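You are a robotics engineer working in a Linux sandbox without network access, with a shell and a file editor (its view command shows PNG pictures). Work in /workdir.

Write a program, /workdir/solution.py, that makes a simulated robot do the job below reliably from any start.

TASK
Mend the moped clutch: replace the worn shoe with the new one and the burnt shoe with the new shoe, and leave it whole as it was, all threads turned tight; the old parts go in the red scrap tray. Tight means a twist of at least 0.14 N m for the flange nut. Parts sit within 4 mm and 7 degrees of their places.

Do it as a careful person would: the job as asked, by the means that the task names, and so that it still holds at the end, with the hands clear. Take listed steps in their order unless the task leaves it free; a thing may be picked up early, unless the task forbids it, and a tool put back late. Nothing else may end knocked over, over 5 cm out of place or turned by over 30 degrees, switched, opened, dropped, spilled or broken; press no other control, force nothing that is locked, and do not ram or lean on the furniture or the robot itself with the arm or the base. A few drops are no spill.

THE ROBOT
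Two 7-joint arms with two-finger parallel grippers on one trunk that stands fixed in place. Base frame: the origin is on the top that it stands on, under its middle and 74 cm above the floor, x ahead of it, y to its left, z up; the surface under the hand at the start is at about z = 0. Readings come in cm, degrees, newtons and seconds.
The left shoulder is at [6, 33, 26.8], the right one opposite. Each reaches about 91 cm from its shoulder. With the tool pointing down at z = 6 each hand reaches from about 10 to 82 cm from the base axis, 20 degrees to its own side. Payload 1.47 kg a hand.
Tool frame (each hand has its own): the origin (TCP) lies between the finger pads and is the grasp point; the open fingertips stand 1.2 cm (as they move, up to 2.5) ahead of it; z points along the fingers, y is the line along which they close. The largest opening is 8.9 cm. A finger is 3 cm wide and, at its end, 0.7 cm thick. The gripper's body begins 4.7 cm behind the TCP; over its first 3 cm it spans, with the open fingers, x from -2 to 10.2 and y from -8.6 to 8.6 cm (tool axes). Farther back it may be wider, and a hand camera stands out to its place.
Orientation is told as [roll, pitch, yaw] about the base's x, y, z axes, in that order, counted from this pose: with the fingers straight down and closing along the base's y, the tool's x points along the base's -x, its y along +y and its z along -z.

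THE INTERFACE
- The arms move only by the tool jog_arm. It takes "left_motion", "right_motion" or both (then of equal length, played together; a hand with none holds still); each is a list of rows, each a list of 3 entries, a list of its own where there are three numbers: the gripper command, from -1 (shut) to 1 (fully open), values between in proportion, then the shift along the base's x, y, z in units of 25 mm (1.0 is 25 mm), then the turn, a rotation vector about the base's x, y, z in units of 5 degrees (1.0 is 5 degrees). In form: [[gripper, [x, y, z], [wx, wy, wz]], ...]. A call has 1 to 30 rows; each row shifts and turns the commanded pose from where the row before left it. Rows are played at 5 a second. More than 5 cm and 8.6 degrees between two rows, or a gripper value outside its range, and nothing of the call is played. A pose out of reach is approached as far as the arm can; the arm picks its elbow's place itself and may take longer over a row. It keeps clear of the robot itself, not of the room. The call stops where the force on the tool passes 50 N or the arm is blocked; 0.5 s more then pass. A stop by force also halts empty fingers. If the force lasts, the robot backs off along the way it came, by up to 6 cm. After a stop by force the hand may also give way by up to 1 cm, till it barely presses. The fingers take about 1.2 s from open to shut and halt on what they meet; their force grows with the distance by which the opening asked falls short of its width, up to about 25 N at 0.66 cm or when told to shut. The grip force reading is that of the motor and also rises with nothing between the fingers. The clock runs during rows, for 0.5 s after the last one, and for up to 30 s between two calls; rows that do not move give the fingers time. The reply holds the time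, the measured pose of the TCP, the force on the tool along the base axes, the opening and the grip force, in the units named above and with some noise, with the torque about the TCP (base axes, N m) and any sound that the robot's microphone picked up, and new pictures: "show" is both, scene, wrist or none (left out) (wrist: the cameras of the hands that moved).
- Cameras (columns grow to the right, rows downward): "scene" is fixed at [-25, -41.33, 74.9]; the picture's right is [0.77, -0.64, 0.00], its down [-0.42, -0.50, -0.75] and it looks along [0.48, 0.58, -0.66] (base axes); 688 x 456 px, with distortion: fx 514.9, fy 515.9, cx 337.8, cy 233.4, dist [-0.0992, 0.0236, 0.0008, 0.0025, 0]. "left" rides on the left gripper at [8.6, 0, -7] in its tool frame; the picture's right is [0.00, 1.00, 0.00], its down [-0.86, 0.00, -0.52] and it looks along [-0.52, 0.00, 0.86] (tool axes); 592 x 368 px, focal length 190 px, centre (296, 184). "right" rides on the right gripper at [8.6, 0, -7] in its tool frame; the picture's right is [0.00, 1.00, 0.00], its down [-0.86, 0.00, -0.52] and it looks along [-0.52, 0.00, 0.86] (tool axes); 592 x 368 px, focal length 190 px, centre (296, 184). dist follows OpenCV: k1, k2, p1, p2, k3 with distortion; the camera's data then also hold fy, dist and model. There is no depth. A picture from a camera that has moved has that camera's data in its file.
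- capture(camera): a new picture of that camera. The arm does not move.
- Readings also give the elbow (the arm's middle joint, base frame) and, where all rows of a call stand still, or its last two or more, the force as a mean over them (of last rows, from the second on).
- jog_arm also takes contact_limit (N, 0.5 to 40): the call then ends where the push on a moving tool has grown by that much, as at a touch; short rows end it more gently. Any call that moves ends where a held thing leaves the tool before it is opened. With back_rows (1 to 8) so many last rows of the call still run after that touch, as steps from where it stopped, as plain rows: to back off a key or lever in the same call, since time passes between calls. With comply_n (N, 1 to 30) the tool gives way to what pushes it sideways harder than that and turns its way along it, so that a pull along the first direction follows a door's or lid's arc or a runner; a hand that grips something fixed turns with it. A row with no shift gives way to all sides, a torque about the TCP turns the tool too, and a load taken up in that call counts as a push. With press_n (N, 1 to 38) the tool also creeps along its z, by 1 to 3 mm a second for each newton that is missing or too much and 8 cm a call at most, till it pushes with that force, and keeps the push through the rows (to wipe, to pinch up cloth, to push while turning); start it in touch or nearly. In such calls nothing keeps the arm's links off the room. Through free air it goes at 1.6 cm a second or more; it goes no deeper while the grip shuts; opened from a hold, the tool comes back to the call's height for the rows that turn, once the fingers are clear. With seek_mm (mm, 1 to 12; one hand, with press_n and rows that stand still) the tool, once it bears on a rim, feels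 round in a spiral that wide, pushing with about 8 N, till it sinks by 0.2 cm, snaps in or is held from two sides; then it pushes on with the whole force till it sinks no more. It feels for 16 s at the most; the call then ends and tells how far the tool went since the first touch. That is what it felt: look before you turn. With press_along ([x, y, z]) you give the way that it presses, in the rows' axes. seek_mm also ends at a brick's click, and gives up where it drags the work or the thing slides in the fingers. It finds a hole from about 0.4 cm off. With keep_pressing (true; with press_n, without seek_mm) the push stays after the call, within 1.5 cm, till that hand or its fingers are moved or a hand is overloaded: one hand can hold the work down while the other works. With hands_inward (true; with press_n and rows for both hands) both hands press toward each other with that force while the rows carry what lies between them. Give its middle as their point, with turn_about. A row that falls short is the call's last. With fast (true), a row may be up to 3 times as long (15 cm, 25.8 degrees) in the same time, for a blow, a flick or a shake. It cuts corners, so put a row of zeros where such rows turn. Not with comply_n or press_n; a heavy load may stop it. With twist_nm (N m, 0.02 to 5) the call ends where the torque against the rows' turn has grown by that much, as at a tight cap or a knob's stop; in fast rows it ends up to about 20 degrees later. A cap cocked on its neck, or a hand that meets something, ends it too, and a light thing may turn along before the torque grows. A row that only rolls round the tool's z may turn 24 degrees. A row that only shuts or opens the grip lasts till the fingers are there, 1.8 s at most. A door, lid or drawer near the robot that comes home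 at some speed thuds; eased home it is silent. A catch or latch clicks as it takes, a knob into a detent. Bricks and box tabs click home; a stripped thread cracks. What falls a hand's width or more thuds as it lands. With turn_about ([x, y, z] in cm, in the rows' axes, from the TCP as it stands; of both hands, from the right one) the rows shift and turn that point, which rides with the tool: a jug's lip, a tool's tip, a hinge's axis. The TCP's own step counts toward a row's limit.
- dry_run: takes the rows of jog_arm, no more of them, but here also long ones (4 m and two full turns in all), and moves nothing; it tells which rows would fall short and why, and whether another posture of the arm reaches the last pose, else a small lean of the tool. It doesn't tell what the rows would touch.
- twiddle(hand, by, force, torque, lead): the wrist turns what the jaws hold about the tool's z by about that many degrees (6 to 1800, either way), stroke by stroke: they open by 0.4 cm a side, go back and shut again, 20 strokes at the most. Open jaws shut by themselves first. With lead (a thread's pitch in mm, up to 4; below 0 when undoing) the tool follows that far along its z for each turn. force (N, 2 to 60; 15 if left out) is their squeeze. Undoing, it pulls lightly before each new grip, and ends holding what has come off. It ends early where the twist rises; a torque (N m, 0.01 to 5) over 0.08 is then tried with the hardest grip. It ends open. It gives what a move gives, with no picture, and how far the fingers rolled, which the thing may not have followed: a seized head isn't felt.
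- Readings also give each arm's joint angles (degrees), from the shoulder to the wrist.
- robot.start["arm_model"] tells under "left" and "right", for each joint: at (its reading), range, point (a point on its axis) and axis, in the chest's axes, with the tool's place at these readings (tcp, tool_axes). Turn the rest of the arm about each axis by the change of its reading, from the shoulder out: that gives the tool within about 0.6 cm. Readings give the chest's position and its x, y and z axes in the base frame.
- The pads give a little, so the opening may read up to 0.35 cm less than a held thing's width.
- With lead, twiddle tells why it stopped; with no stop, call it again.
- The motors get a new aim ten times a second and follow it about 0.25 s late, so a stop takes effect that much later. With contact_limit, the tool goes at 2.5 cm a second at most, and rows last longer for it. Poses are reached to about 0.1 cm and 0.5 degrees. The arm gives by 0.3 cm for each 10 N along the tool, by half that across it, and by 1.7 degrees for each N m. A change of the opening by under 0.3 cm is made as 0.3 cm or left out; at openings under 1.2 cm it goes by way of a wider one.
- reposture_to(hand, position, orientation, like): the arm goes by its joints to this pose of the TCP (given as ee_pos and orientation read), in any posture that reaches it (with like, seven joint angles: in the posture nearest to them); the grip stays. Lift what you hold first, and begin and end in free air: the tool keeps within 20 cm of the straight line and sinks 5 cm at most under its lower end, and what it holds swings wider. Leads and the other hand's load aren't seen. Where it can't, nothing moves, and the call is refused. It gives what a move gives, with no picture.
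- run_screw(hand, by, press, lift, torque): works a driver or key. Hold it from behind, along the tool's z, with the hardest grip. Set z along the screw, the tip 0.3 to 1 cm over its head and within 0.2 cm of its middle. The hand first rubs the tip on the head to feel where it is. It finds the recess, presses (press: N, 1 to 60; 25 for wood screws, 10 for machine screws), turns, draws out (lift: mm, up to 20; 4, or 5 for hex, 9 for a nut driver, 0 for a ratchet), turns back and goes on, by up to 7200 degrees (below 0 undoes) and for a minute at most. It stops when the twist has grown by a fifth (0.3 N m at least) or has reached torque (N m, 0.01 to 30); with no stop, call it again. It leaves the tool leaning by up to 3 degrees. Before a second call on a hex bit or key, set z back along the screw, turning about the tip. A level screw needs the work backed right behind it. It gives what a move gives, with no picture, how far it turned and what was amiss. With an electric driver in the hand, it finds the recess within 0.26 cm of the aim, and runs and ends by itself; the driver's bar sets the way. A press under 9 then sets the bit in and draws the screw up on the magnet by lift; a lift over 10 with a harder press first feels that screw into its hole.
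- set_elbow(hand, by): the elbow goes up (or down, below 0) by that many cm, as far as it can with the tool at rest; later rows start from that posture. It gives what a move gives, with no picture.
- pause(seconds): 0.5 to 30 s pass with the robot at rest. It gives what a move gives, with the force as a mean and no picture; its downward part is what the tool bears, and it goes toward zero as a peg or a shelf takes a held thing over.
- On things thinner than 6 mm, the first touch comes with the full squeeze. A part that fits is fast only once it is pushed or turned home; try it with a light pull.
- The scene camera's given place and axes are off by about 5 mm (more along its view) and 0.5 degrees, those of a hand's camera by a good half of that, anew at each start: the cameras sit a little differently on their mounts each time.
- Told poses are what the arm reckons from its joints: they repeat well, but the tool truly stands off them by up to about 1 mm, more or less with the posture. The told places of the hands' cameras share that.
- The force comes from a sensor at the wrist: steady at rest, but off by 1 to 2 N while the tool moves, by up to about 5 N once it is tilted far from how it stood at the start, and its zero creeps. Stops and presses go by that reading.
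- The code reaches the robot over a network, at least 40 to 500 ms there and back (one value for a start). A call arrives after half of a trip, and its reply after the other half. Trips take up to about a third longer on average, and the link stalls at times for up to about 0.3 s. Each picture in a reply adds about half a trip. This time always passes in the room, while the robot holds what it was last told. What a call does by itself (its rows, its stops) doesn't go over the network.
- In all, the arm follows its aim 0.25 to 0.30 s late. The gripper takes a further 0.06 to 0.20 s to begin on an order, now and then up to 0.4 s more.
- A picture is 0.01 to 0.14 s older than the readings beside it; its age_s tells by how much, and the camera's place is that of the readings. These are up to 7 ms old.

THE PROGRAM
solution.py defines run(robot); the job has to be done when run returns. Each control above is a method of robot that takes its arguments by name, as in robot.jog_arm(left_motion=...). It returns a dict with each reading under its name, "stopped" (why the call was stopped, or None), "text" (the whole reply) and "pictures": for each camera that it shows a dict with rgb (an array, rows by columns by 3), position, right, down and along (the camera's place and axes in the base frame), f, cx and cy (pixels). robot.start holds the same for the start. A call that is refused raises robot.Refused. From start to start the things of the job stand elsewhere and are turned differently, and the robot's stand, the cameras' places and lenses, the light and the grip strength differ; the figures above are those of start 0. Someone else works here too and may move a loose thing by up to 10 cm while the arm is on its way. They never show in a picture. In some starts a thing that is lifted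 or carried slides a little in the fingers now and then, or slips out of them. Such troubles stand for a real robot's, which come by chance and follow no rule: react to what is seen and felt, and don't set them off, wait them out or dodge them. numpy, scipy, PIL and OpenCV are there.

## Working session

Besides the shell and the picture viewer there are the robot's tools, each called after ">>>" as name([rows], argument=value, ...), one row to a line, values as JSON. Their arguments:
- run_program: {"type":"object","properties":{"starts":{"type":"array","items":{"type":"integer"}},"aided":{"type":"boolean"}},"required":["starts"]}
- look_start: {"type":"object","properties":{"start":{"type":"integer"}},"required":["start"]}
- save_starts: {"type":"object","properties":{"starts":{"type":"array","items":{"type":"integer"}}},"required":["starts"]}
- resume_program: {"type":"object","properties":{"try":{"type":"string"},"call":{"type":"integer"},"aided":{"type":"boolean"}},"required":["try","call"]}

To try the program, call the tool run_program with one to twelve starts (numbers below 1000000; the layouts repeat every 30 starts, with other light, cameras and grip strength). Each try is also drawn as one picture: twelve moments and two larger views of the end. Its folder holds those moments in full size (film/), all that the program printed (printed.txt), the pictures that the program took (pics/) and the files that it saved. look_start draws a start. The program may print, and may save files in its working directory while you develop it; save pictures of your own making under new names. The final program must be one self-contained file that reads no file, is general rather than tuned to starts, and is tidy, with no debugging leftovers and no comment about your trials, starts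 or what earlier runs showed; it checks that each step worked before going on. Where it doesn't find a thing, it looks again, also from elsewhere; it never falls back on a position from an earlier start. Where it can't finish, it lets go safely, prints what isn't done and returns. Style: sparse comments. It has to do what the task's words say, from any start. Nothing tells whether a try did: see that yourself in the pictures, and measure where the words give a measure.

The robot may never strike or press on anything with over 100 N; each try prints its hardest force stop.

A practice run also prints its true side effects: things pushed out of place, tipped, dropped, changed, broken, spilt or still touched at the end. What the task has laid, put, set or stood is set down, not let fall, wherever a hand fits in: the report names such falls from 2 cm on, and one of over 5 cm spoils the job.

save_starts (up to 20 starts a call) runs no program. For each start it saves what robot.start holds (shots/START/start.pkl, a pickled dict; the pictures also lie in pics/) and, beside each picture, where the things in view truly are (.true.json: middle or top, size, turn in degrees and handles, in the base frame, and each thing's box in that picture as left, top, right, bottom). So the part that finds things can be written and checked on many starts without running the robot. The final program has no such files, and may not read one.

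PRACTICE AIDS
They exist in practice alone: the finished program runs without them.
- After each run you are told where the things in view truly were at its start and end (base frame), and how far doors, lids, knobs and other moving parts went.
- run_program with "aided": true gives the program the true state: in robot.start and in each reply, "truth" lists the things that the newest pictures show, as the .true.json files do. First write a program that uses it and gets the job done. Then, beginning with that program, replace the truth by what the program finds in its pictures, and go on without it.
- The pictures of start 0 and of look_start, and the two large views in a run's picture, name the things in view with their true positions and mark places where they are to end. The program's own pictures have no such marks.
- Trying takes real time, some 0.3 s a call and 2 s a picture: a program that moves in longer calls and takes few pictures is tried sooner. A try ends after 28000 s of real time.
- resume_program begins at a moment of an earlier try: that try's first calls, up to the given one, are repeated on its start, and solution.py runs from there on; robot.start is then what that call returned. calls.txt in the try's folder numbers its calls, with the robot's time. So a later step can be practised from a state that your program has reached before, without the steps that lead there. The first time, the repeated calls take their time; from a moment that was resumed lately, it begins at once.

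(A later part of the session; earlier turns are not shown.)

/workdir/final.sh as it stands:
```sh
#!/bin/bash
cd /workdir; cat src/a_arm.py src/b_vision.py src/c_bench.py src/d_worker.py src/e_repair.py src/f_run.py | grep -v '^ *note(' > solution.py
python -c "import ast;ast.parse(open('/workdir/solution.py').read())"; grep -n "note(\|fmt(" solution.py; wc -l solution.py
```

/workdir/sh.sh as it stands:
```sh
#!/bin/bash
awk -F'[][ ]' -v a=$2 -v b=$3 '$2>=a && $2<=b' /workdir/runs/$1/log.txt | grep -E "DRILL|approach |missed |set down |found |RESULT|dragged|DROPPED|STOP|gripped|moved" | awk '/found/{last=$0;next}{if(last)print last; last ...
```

>>> run_program(starts=[125,131,2,4,16,23], aided=true)

```text
start 125: the program ran to its end; ended at 1396 s after 798 calls; force stops 0; side effects: none; picture: runs/048_start125/film.png
truly, at the start (base frame, cm): new shoe middle [38.3, 28.9, 1.4], turned 106.0 degrees; new shoe middle [22.0, 27.8, 1.4], turned 60.0 degrees; blue shoe spring middle [24.7, 5.7, 5.9], turned 175.0 degrees; blue shoe spring middle [24.3, 0.3, 5.9], turned 175.0 degrees; clutch bell middle [24.5, 3.0, 6.1], turned -90.0 degrees; flange nut middle [24.5, 3.0, 9.3], turned -90.0 degrees; worn shoe middle [26.4, 2.8, 4.9], turned -90.0 degrees; burnt shoe middle [22.6, 3.2, 4.9], turned 90.0 degrees; red scrap tray top [25.5, -16.5, 0.4], turned -90.0 degrees; clutch leaflet middle [53.9, -3.8, 13.3], turned -87.0 degrees; long head nut middle [31.0, 40.6, 2.1], turned -90.0 degrees; red plug cap middle [36.4, 43.8, 3.4], turned -90.0 degrees; red scrap tray middle [25.5, -16.5, 1.3], turned -90.0 degrees; thick washer middle [25.8, 40.6, 2.1], turned -90.0 degrees; hollow dowel middle [20.6, 40.6, 1.6], turned -90.0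 degrees; long head nut middle [31.0, 45.0, 2.1], turned -90.0 degrees
truly, at the end (base frame, cm): new shoe middle [38.3, 28.9, 1.4], turned 106.0 degrees; new shoe middle [22.0, 27.8, 1.4], turned 60.0 degrees; blue shoe spring middle [24.7, 5.7, 5.9], turned 175.0 degrees; clutch bell middle [24.5, 3.0, 6.1], turned -90.0 degrees; flange nut middle [24.1, 18.0, 0.7], turned -171.0 degrees; worn shoe middle [26.4, 2.8, 4.9], turned -90.0 degrees; burnt shoe middle [22.6, 3.2, 4.9], turned 90.0 degrees; red scrap tray top [25.5, -16.5, 0.4], turned -90.0 degrees; thick washer middle [25.8, 40.6, 2.1], turned -90.0 degrees; hollow dowel middle [20.6, 40.6, 1.6], turned -90.0 degrees; long head nut middle [31.0, 40.6, 2.1], turned -90.0 degrees; thick washer middle [25.8, 45.0, 2.1], turned -90.0 degrees; hollow dowel middle [20.6, 45.0, 1.6], turned -90.0 degrees; long head nut middle [31.0, 45.0, 2.1], turned -90.0 degrees; red plug cap middle [36.4, 43.8, 3.4], turned -90.0 degrees; wooden peg board middle [28.8, 47.2, 1.2], turned -90.0 degrees

start 131: the program ran to its end; ended at 1592 s after 767 calls; force stops 0; side effects: none; picture: runs/048_start131/film.png
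truly, at the start (base frame, cm): new shoe middle [12.2, 8.5, 1.4], turned 8.0 degrees; new shoe middle [34.4, 17.1, 1.4], turned 73.0 degrees; blue shoe spring middle [29.3, -9.7, 5.9], turned 175.0 degrees; clutch bell middle [29.5, -7.0, 6.1], turned -90.0 degrees; flange nut middle [29.5, -7.0, 9.3], turned -90.0 degrees; worn shoe middle [31.4, -7.2, 4.9], turned -90.0 degrees; burnt shoe middle [27.6, -6.8, 4.9], turned 90.0 degrees; red scrap tray top [30.5, -26.5, 0.4], turned -90.0 degrees; red scrap tray middle [30.5, -26.5, 1.3], turned -90.0 degrees; clutch leaflet middle [55.8, 3.7, 13.3], turned -87.0 degrees; thick washer middle [30.8, 30.6, 2.1], turned -90.0 degrees; long head nut middle [36.0, 30.6, 2.1], turned -90.0 degrees
truly, at the end (base frame, cm): new shoe middle [12.2, 8.5, 1.4], turned 8.0 degrees; new shoe middle [34.4, 17.1, 1.4], turned 73.0 degrees; blue shoe spring middle [29.7, -4.3, 5.9], turned 175.0 degrees; blue shoe spring middle [29.3, -9.7, 5.9], turned 175.0 degrees; clutch bell middle [29.5, -7.0, 6.1], turned -90.0 degrees; flange nut middle [17.9, -10.1, 0.7], turned 159.0 degrees; worn shoe middle [31.4, -7.2, 4.9], turned -90.0 degrees; burnt shoe middle [27.6, -6.8, 4.9], turned 90.0 degrees; red scrap tray top [30.5, -26.5, 0.4], turned -90.0 degrees; red scrap tray middle [30.5, -26.5, 1.3], turned -90.0 degrees; clutch leaflet middle [55.8, 3.7, 13.3], turned -87.0 degrees; hollow dowel middle [25.6, 30.6, 1.6], turned -90.0 degrees

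start 2: the program ran to its end; ended at 1437 s after 745 calls; force stops 0; side effects: none; picture: runs/048_start2/film.png
truly, at the start (base frame, cm): new shoe middle [30.5, 12.8, 1.4], turned -3.0 degrees; new shoe middle [32.7, -0.1, 1.4], turned 47.0 degrees; blue shoe spring middle [19.7, 5.7, 5.9], turned 175.0 degrees; clutch bell middle [19.5, 3.0, 6.1], turned -90.0 degrees; flange nut middle [19.5, 3.0, 9.3], turned -90.0 degrees; worn shoe middle [21.4, 2.8, 4.9], turned -90.0 degrees; burnt shoe middle [17.6, 3.2, 4.9], turned 90.0 degrees; red scrap tray top [20.5, -16.5, 0.4], turned -90.0 degrees; clutch leaflet middle [51.1, 3.1, 13.3], turned -93.0 degrees; red plug cap middle [31.4, 43.8, 3.4], turned -90.0 degrees; red scrap tray middle [20.5, -16.5, 1.3], turned -90.0 degrees; long head nut middle [26.0, 40.6, 2.1], turned -90.0 degrees; long head nut middle [26.0, 45.0, 2.1], turned -90.0 degrees; new spark plug middle [31.4, 51.6, 4.7], turned -90.0 degrees; long head nut middle [26.0, 49.4, 2.1], turned -90.0 degrees; wooden peg board middle [23.8, 47.2, 1.2], turned -90.0 degrees
truly, at the end (base frame, cm): new shoe middle [30.5, 12.8, 1.4], turned -3.0 degrees; new shoe middle [32.7, -0.1, 1.4], turned 47.0 degrees; blue shoe spring middle [19.7, 5.7, 5.9], turned 175.0 degrees; blue shoe spring middle [19.3, 0.3, 5.9], turned 175.0 degrees; clutch bell middle [19.5, 3.0, 6.1], turned -90.0 degrees; flange nut middle [28.0, 21.9, 0.7], turned -168.0 degrees; worn shoe middle [21.4, 2.8, 4.9], turned -90.0 degrees; burnt shoe middle [17.6, 3.2, 4.9], turned 90.0 degrees; red scrap tray top [20.5, -16.5, 0.4], turned -90.0 degrees; long head nut middle [26.0, 40.6, 2.1], turned -90.0 degrees; thick washer middle [20.8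, 40.6, 2.1], turned -90.0 degrees; red plug cap middle [31.4, 43.8, 3.4], turned -90.0 degrees; hollow dowel middle [15.6, 40.6, 1.6], turned -90.0 degrees; long head nut middle [26.0, 45.0, 2.1], turned -90.0 degrees; thick washer middle [20.8, 45.0, 2.1], turned -90.0 degrees; hollow dowel middle [15.6, 45.0, 1.6], turned -90.0 degrees

start 4: the program ran to its end; ended at 1409 s after 717 calls; force stops 0; side effects: none; picture: runs/048_start4/film.png
truly, at the start (base frame, cm): new shoe middle [34.9, 8.2, 1.4], turned -37.0 degrees; new shoe middle [16.3, 25.6, 1.4], turned -87.0 degrees; blue shoe spring middle [24.7, 10.7, 5.9], turned 175.0 degrees; blue shoe spring middle [24.3, 5.3, 5.9], turned 175.0 degrees; clutch bell middle [24.5, 8.0, 6.1], turned -90.0 degrees; flange nut middle [24.5, 8.0, 9.3], turned -90.0 degrees; worn shoe middle [26.4, 7.8, 4.9], turned -90.0 degrees; burnt shoe middle [22.5, 8.2, 4.9], turned 90.0 degrees; red scrap tray top [25.5, -11.5, 0.4], turned -90.0 degrees; clutch leaflet middle [55.4, -1.2, 13.3], turned -89.0 degrees; red scrap tray middle [25.5, -11.5, 1.3], turned -90.0 degrees; red plug cap middle [36.4, 48.8, 3.4], turned -90.0 degrees; long head nut middle [31.0, 45.6, 2.1], turned -90.0 degrees; thick washer middle [25.8, 45.6, 2.1], turned -90.0 degrees; long head nut middle [31.0, 50.0, 2.1], turned -90.0 degrees; hollow dowel middle [20.6, 45.6, 1.6], turned -90.0 degrees
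truly, at the end (base frame, cm): new shoe middle [38.4, 10.8, 1.4], turned -43.0 degrees; new shoe middle [16.3, 25.6, 1.4], turned -87.0 degrees; blue shoe spring middle [24.7, 10.7, 5.9], turned 175.0 degrees; blue shoe spring middle [24.3, 5.3, 5.9], turned 175.0 degrees; clutch bell middle [24.5, 8.0, 6.1], turned -90.0 degrees; flange nut middle [34.9, 8.6, 1.0], turned 39.0 degrees; worn shoe middle [26.4, 7.8, 4.9], turned -90.0 degrees; burnt shoe middle [22.5, 8.2, 4.9], turned 90.0 degrees; red scrap tray top [25.5, -11.5, 0.4], turned -90.0 degrees; red scrap tray middle [25.5, -11.5, 1.3], turned -90.0 degrees; clutch leaflet middle [55.4, -1.2, 13.3], turned -89.0 degrees; thick washer middle [25.8, 45.6, 2.1], turned -90.0 degrees; hollow dowel middle [20.6, 45.6, 1.6], turned -90.0 degrees; long head nut middle [31.0, 45.6, 2.1], turned -90.0 degrees

start 16: the program ran to its end; ended at 1397 s after 791 calls; force stops 0; side effects: none; picture: runs/048_start16/film.png
truly, at the start (base frame, cm): new shoe middle [25.0, 24.2, 1.4], turned -125.0 degrees; new shoe middle [27.9, 11.6, 1.4], turned -41.0 degrees; blue shoe spring middle [24.7, 0.7, 5.9], turned 175.0 degrees; clutch bell middle [24.5, -2.0, 6.1], turned -90.0 degrees; flange nut middle [24.5, -2.0, 9.3], turned -90.0 degrees; worn shoe middle [26.4, -2.2, 4.9], turned -90.0 degrees; burnt shoe middle [22.6, -1.8, 4.9], turned 90.0 degrees; red scrap tray top [25.5, -21.5, 0.4], turned -90.0 degrees; clutch leaflet middle [54.9, -2.0, 13.3], turned -89.0 degrees; red scrap tray middle [25.5, -21.5, 1.3], turned -90.0 degrees; long head nut middle [31.0, 35.6, 2.1], turned -90.0 degrees; red plug cap middle [36.4, 38.8, 3.4], turned -90.0 degrees; thick washer middle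 [25.8, 35.6, 2.1], turned -90.0 degrees; long head nut middle [31.0, 40.0, 2.1], turned -90.0 degrees; hollow dowel middle [20.6, 35.6, 1.6], turned -90.0 degrees; thick washer middle [25.8, 40.0, 2.1], turned -90.0 degrees
truly, at the end (base frame, cm): new shoe middle [25.0, 24.2, 1.4], turned -125.0 degrees; new shoe middle [27.9, 11.6, 1.4], turned -41.0 degrees; clutch bell middle [24.5, -2.0, 6.1], turned -90.0 degrees; flange nut middle [17.9, 12.0, 0.7], turned -81.0 degrees; worn shoe middle [26.4, -2.2, 4.9], turned -90.0 degrees; burnt shoe middle [22.6, -1.8, 4.9], turned 90.0 degrees; red scrap tray top [25.5, -21.5, 0.4], turned -90.0 degrees; hollow dowel middle [20.6, 35.6, 1.6], turned -90.0 degrees; thick washer middle [25.8, 35.6, 2.1], turned -90.0 degrees; long head nut middle [31.0, 35.6, 2.1], turned -90.0 degrees; hollow dowel middle [20.6, 40.0, 1.6], turned -90.0 degrees; thick washer middle [25.8, 40.0, 2.1], turned -90.0 degrees; long head nut middle [31.0, 40.0, 2.1], turned -90.0 degrees; red plug cap middle [36.4, 38.8, 3.4], turned -90.0 degrees; wooden peg board middle [28.8, 42.2, 1.2], turned -90.0 degrees; thick washer middle [25.8, 44.4, 2.1], turned -90.0 degrees

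start 23: the program ran to its end; ended at 2802 s after 1285 calls; force stops 0; side effects: none; picture: runs/048_start23/film.png
truly, at the start (base frame, cm): new shoe middle [6.1, 17.9, 1.4], turned -115.0 degrees; new shoe middle [41.2, 26.2, 1.4], turned -91.0 degrees; blue shoe spring middle [29.3, 0.3, 5.9], turned 175.0 degrees; clutch bell middle [29.5, 3.0, 6.1], turned -90.0 degrees; flange nut middle [29.5, 3.0, 9.3], turned -90.0 degrees; worn shoe middle [31.4, 2.8, 4.9], turned -90.0 degrees; burnt shoe middle [27.6, 3.2, 4.9], turned 90.0 degrees; red scrap tray top [30.5, -16.5, 0.4], turned -90.0 degrees; red scrap tray middle [30.5, -16.5, 1.3], turned -90.0 degrees; clutch leaflet middle [59.7, 2.8, 13.3], turned -88.0 degrees; long head nut middle [36.0, 40.6, 2.1], turned -90.0 degrees; thick washer middle [30.8, 40.6, 2.1], turned -90.0 degrees; red plug cap middle [41.4, 43.8, 3.4], turned -90.0 degrees
truly, at the end (base frame, cm): new shoe middle [6.1, 17.9, 1.4], turned -115.0 degrees; new shoe middle [41.2, 26.2, 1.4], turned -91.0 degrees; blue shoe spring middle [29.3, 0.3, 5.9], turned 175.0 degrees; clutch bell middle [29.5, 3.0, 6.1], turned -90.0 degrees; worn shoe middle [31.4, 2.8, 4.9], turned -90.0 degrees; burnt shoe middle [27.6, 3.2, 4.9], turned 90.0 degrees; red scrap tray top [30.5, -16.5, 0.4], turned -90.0 degrees; red scrap tray middle [30.5, -16.5, 1.3], turned -90.0 degrees; clutch leaflet middle [59.7, 2.8, 13.3], turned -88.0 degrees; thick washer middle [30.8, 40.6, 2.1], turned -90.0 degrees; hollow dowel middle [25.6, 40.6, 1.6], turned -90.0 degrees; long head nut middle [36.0, 40.6, 2.1], turned -90.0 degrees
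```

```bash
cd /workdir && ./final.sh; grep -E "RESULT|FORCE|MISHAP|FAILED|GIVEN" runs/048*/log.txt | sed 's#runs/048_##; s#/log.txt##' | cut -c1-260
```

```text
1773 solution.py
start125:[314 634] RESULT nut (102, 1.1) ok ([26.0, 18.0, 0.7], -128.0, 0) 376
start125:[417 796] RESULT nut (1, 7.0) ok ([30.1, 15.9, 0.7], -78.0, 0) 142
start125:[650 1158] RESULT nut (180, 1.3) ok ([30.1, 15.9, 0.7], 43.0, 0) 338
start125:[706 1250] RESULT nut (0, 0.0) ok ([28.1, 17.9, 0.7], -101.0, 0) 68
start125:[798 1396] RESULT nut (0, 0.0) ok ([24.1, 18.0, 0.7], -171.0, 0) 67
start131:[469 1018] MISHAP Mishap('the nut does not come to lie upright')
start131:[767 1592] RESULT nut (180, 1.3) ok ([17.9, -10.1, 0.7], 159.0, 0) 1317
start16:[425 819] RESULT nut (95, 1.1) ok ([14.0, 10.2, 0.7], 135.0, 0) 528
start16:[486 912] RESULT nut (0, 0.0) ok ([18.0, 12.0, 0.7], 37.0, 0) 74
start16:[575 1050] RESULT nut (0, 0.0) ok ([15.8, 11.7, 0.7], 80.0, 0) 118
start16:[689 1224] RESULT nut (95, 1.1) ok ([14.0, 10.1, 0.7], -165.0, 0) 155
start16:[791 1397] RESULT nut (95, 1.1) ok ([17.9, 12.0, 0.7], -81.0, 0) 153
start2:[113 337] RESULT nut (0, 0.0) ok ([28.1, 24.0, 0.7], 120.0, 0) 74
start2:[354 765] MISHAP Mishap('the arm was stopped (stopped in row 20 (left hand): the arm was blocked (forearm on something outside); the commanded pose is now the measured one)')
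start2:[490 991] RESULT nut (180, 1.3) ok ([28.1, 24.0, 0.7], -164.0, 0) 632
start2:[552 1097] MISHAP Mishap('the arm was stopped (stopped in row 20 (left hand): the arm was blocked (forearm on something outside); the commanded pose is now the measured one)')
start2:[745 1437] RESULT nut (180, 1.3) ok ([28.0, 21.9, 0.7], -168.0, 0) 425
start23:[121 393] RESULT nut (0, 0.0) ok ([41.9, 10.0, 0.7], 102.0, 0) 104
start23:[176 509] RESULT nut (0, 0.0) ok ([28.0, 17.9, 0.7], -35.0, 0) 91
start23:[765 1745] MISHAP Mishap('the nut could not be picked up')
start23:[1280 2791] MISHAP Mishap('the nut could not be picked up')
start23:[1280 2791] FAILED Mishap('the nut could not be picked up') [('persist', 1761), ('put_aside', 1576), ('fetch', 1360), ('pick', 1332)]
start23:[1280 2791] RESULT nut Mishap('the nut could not be picked up')
start4:[412 858] MISHAP Mishap('the nut could not be picked up')
start4:[712 1394] MISHAP Mishap('the nut could not be picked up')
start4:[712 1394] FAILED Mishap('the nut could not be picked up') [('persist', 1761), ('put_aside', 1576), ('fetch', 1360), ('pick', 1332)]
start4:[712 1394] RESULT nut Mishap('the nut could not be picked up')
```

```bash
cd /workdir && cat > sh.sh <<'EOF'
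#!/bin/bash
awk -F'[][ ]' -v a=$2 -v b=$3 '$2>=a && $2<=b' /workdir/runs/$1/log.txt | grep -E "DRILL|approach |missed |set down |found |RESULT|dragged|DROPPED|STOP|gripped|moved" | awk '/found/{last=$0;next}{if(last)print last; last=""; print}' | sed 's/   */ /g; s/ nut / /; s/TRUE//' | cut -c1-${4:-135}
EOF
chmod +x sh.sh; ./sh.sh 048_start4 55 420; echo; ./sh.sh 048_start23 178 770
```

```text
[55 238] set down -0.06 (28.00 21.96 -0.06 y-179.0 t-0.1,-0.3) (27.99 21.97 2.74 y-119.0 t-0.1,-0.3)
[59 242] approach 3.63 6 1.68 (28.00 21.96 2.80 y-118.9 t0.0,0.0)
[64 251] gripped 1.68 -0.0 [0.1 0.2 0.4]
[68 260] ===== DRILL (4.16 -3.28 10.01 y2.4 t0.2,0.1)
[98 300] found 0.81 [34.32 7.93 1.49] yaw -89 tilt 66  ([34.2, 7.9, 1.0], -43.0, 102)
[100 313] approach 174.45 1101 0 (34.30 7.86 5.08 y150.0 t0.0,0.0)
[103 322] dragged [1.75 3.03 0. ] True (34.30 7.86 5.08 y150.0 t0.0,0.0) (35.95 10.86 4.36 y150.0 t0.1,-0.2) None
[132 360] found 0.78 [35.01 8.73 1.44] yaw -98 tilt 37  ([34.9, 8.6, 1.0], 39.0, 101)
[134 375] approach 157.22 1188 0 (35.25 8.50 4.98 y60.0 t0.0,0.0)
[137 384] dragged [3.03 1.75 0. ] True (35.25 8.50 4.98 y60.0 t0.0,0.0) (38.41 10.15 4.36 y60.0 t-0.3,-0.2) None
[163 424] found 0.78 [39.14 13.93 1.01] yaw 77 tilt 95  ([34.9, 8.6, 1.0], 39.0, 101)
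[165 437] approach 24.28 105 2.0 (39.14 13.93 2.43 y59.4 t0.0,0.0)
[167 440] missed 3.31 2.81
[194 481] found 0.77 [38.96 14.06 1.01] yaw 60 tilt 95  ([34.9, 8.6, 1.0], 39.0, 101)
[196 494] approach 24.31 105 2.0 (38.96 14.06 2.43 y59.1 t-0.0,-0.0)
[198 497] missed 3.31 2.59
[225 538] found 0.84 [38.68 14.13 0.65] yaw 3 tilt 180  ([34.9, 8.6, 1.0], 39.0, 101)
[227 548] approach 66.41 262 2.0 (38.68 14.13 2.47 y-132.3 t0.0,0.0)
[229 552] missed 3.31 1.93
[259 589] found 0.83 [36.81 14.31 0.65] yaw 2 tilt 0  ([34.9, 8.6, 1.0], 39.0, 101)
[261 603] approach 18.99 2 1.68 (36.81 14.31 2.80 y61.6 t0.0,0.0)
[287 641] found 0.77 [39.79 13.5 1.01] yaw 69 tilt 95  ([34.9, 8.6, 1.0], 39.0, 101)
[289 655] approach 24.52 88 2.0 (39.79 13.50 2.43 y52.2 t0.0,0.0)
[291 658] missed 3.28 1.97
[318 699] found 0.77 [39.09 13.99 1.01] yaw 62 tilt 95  ([34.9, 8.6, 1.0], 39.0, 101)
[320 713] approach 24.26 106 2.0 (39.09 13.99 2.43 y61.0 t-0.0,-0.0)
[323 717] missed 3.31 2.77
[350 757] found 0.85 [39.19 13.87 0.65] yaw -4 tilt 180  ([34.9, 8.6, 1.0], 39.0, 101)
[352 767] approach 66.54 281 2.0 (39.19 13.87 2.47 y-124.0 t0.0,0.0)
[354 770] missed 3.28 2.55
[381 806] found 0.84 [38.96 13.9 0.65] yaw 0 tilt 0  ([34.9, 8.6, 1.0], 39.0, 101)
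[383 819] approach 8.38 3 1.68 (38.96 13.90 2.80 y60.4 t0.0,0.0)
[412 858] found 0.84 [36.8 14.13 0.65] yaw 60 tilt 180  ([34.9, 8.6, 1.0], 39.0, 101)
[415 874] approach 69.44 131 2.0 (37.15 14.74 2.47 y59.7 t0.0,0.0)
[417 877] missed 3.28 1.94

[178 514] approach 3.71 6 1.68 (28.02 18.01 2.80 y55.1 t0.0,0.0)
[182 524] gripped 1.67 0.03 [0.2 0.1 0. ]
[186 531] ===== DRILL (2.25 4.79 9.56 y7.7 t-0.3,0.0)
[216 584] found 1.09 [31.83 7.75 7.63] yaw -111 tilt 1  ([31.7, 7.7, 7.7], -22.0, 0)
[218 599] approach 18.03 337 2.0 (31.83 7.75 9.45 y69.0 t-0.0,-0.0)
[221 608] gripped 1.73 0.0 [ 0. -0.3 1.9]
[224 613] STOP stopped in row 6 (left hand): the held thing left the tool; the comman [31.63, 15.24, 6.69] 0.0
[224 613] DROPPED (31.59 15.30 4.21 y-121.4 t0.6,-0.1) 0.0
[253 665] found 0.36 [31.06 9.27 2.27] yaw -102 tilt 60  ([30.8, 9.0, 1.8], 77.0, 102)
[255 675] approach 47.37 21 2.0 (31.63 10.40 4.47 y-101.5 t1.7,8.4)
[258 684] missed 1.0 -0.03
[300 755] found 0.46 [25.74 38.64 2.76] yaw 66 tilt 75  ([31.1, 8.9, 1.8], 78.0, 102)
[305 776] approach 84.16 19 2.0 (26.05 37.45 4.97 y94.9 t-0.5,5.3)
[308 785] missed 0.0 -0.04
[352 865] found 0.12 [25.6 8.87 1.94] yaw -177 tilt 54  ([31.1, 8.9, 1.8], 78.0, 102)
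[358 889] approach 243.01 234 0 (23.80 38.50 6.11 y-60.0 t-13.0,-7.5)
[361 900] dragged [4.5 0. 0. ] False (23.80 38.50 6.11 y-60.0 t-13.0,-7.5) (28.35 38.56 6.18 y-60.0 t-13.0,-7.5) None
[405 985] found 0.09 [25.75 8.92 2.17] yaw 160 tilt 54  ([31.1, 8.9, 1.8], 78.0, 102)
[410 1001] approach 104.48 1 2.0 (26.78 36.66 4.01 y96.4 t23.1,37.0)
[414 1011] missed 0.0 0.03
[458 1093] found 0.06 [32.92 8.46 2.05] yaw -62 tilt 135  ([31.1, 8.9, 1.8], 78.0, 102)
[463 1109] approach 180.65 259 0 (23.56 38.20 5.98 y90.0 t-15.0,0.0)
[466 1120] dragged [4.5 0. 0. ] False (23.56 38.20 5.98 y90.0 t-15.0,0.0) (27.99 38.25 5.96 y90.3 t-15.1,-0.3) None
[509 1196] found 0.03 [32.71 8.35 2.89] yaw -155 tilt 135  ([31.1, 8.9, 1.8], 78.0, 102)
[515 1221] approach 259.53 223 0 (23.76 38.52 6.09 y-60.0 t-13.0,-7.5)
[518 1232] dragged [4.5 0. 0. ] False (23.76 38.52 6.09 y-60.0 t-13.0,-7.5) (28.28 38.53 6.11 y-60.1 t-13.1,-7.4) None
[562 1319] found 0.06 [32.83 8.48 2.15] yaw -57 tilt 135  ([31.1, 8.9, 1.8], 78.0, 102)
[567 1337] approach 264.6 217 0 (28.14 37.53 6.14 y150.0 t15.0,26.0)
[570 1348] dragged [-3.9 2.25 0. ] False (28.14 37.53 6.14 y150.0 t15.0,26.0) (24.21 39.65 6.14 y150.0 t14.6,26.0) None
[613 1430] found 0.07 [31.49 8.86 1.7 ] yaw -1 tilt 57  ([31.1, 8.9, 1.8], 78.0, 102)
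[618 1448] approach 255.85 215 0 (28.15 37.52 6.13 y150.0 t15.0,26.0)
[621 1459] dragged [-3.9 2.25 0. ] False (28.15 37.52 6.13 y150.0 t15.0,26.0) (24.25 39.65 6.13 y149.9 t14.8,26.1) None
[664 1538] found 0.04 [32.86 8.46 2.29] yaw -156 tilt 135  ([31.1, 8.9, 1.8], 78.0, 102)
[672 1560] approach 173.8 4 2.0 (24.58 38.61 4.96 y93.3 t-25.6,-31.1)
[675 1568] missed 0.0 -0.05
[720 1650] found 0.09 [25.62 8.91 2.16] yaw 105 tilt 54  ([31.1, 8.9, 1.8], 78.0, 102)
[728 1672] approach 165.65 230 0 (23.49 38.37 6.08 y90.0 t-15.0,0.0)
[731 1682] dragged [4.5 0. 0. ] False (23.49 38.37 6.08 y90.0 t-15.0,0.0) (27.99 38.39 6.11 y90.3 t-14.9,-0.3) None
[762 1728] found 0.45 [25.82 38.62 2.76] yaw 63 tilt 76  ([31.1, 8.9, 1.8], 78.0, 102)
[768 1750] approach 86.73 20 2.0 (26.22 37.42 4.95 y92.9 t-0.4,8.8)
```

```bash
cd /workdir && ls && wc -l src/*.py && cat final.sh mk3.sh sh.sh && ls runs | tail -30
```

```text
c1.py
devlib.py
dl.sh
e1.py
e10.py
e11.py
e12.py
e13.py
e14.py
e15.py
e16.py
e17.py
e18.py
e2.py
e3.py
e4.py
e5.py
e6.py
e7.py
e8.py
e9.py
ed.py
elib.py
final.sh
g1.py
g2.py
g3.py
geo.py
k1.py
k2.py
k3.py
lib.py
lint.py
mk.sh
mk2.sh
mk3.sh
mont.py
o1.py
old
ortho.py
p1.py
p2.py
p3.py
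p4.py
p5.py
pics
plib.py
runs
se.py
sh.sh
shoes_list.txt
shots
show.py
solution.py
src
start0
t1.py
t10.py
t11.py
t12.py
t13.py
t14.py
t15.py
t16.py
t17.py
t18.py
t19.py
t2.py
t20.py
t21.py
t22.py
t23.py
t24.py
t25.py
t26.py
t27.py
t28.py
t29.py
t3.py
t30.py
t31.py
t32.py
t33.py
t34.py
t4.py
t5.py
t6.py
t7.py
t8.py
t9.py
truth.py
v
x1.py
x2.py
x3.py
x4.py
x5.py
xdrill.py
xdrill2.py
xins.py
  320 src/a_arm.py
  475 src/b_vision.py
  156 src/c_bench.py
  534 src/d_worker.py
   99 src/dev.py
    8 src/dev0.py
  298 src/e_repair.py
   16 src/f_run.py
 1906 total
#!/bin/bash
cd /workdir; cat src/a_arm.py src/b_vision.py src/c_bench.py src/d_worker.py src/e_repair.py src/f_run.py | grep -v '^ *note(' > solution.py
python -c "import ast;ast.parse(open('/workdir/solution.py').read())"; grep -n "note(\|fmt(" solution.py; wc -l solution.py
#!/bin/bash
# usage: mk3.sh last [run_folder state_number]
cd /workdir; cat src/a_arm.py src/b_vision.py src/c_bench.py src/d_worker.py src/e_repair.py src/dev.py > solution.py
echo "LAST = $1" >> solution.py
if [ -n "$2" ]; then f=runs/$2/state$(printf %02d $3).txt; echo "STATE = '$(tail -1 $f)'" >> solution.py; echo "resume $2 at call $(head -1 $f)"; else echo "STATE = None" >> solution.py; fi
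python -c "import ast;ast.parse(open('/workdir/solution.py').read())"; python -m pyflakes solution.py 2>/dev/null
exit 0
#!/bin/bash
awk -F'[][ ]' -v a=$2 -v b=$3 '$2>=a && $2<=b' /workdir/runs/$1/log.txt | grep -E "DRILL|approach |missed |set down |found |RESULT|dragged|DROPPED|STOP|gripped|moved" | awk '/found/{last=$0;next}{if(last)print last; last=""; print}' | sed 's/   */ /g; s/ nut / /; s/TRUE//' | cut -c1-${4:-135}
044_start122
044_start124
044_start125
044_start126
044_start129
044_start131
044_start132
044_start133
044_start135
044_start136
044_start137
045_start132
046_start131
046_start132
046_start2
046_start4
046_start8
046_start9
047_start125
047_start131
047_start16
047_start2
047_start23
047_start4
048_start125
048_start131
048_start16
048_start2
048_start23
048_start4
```

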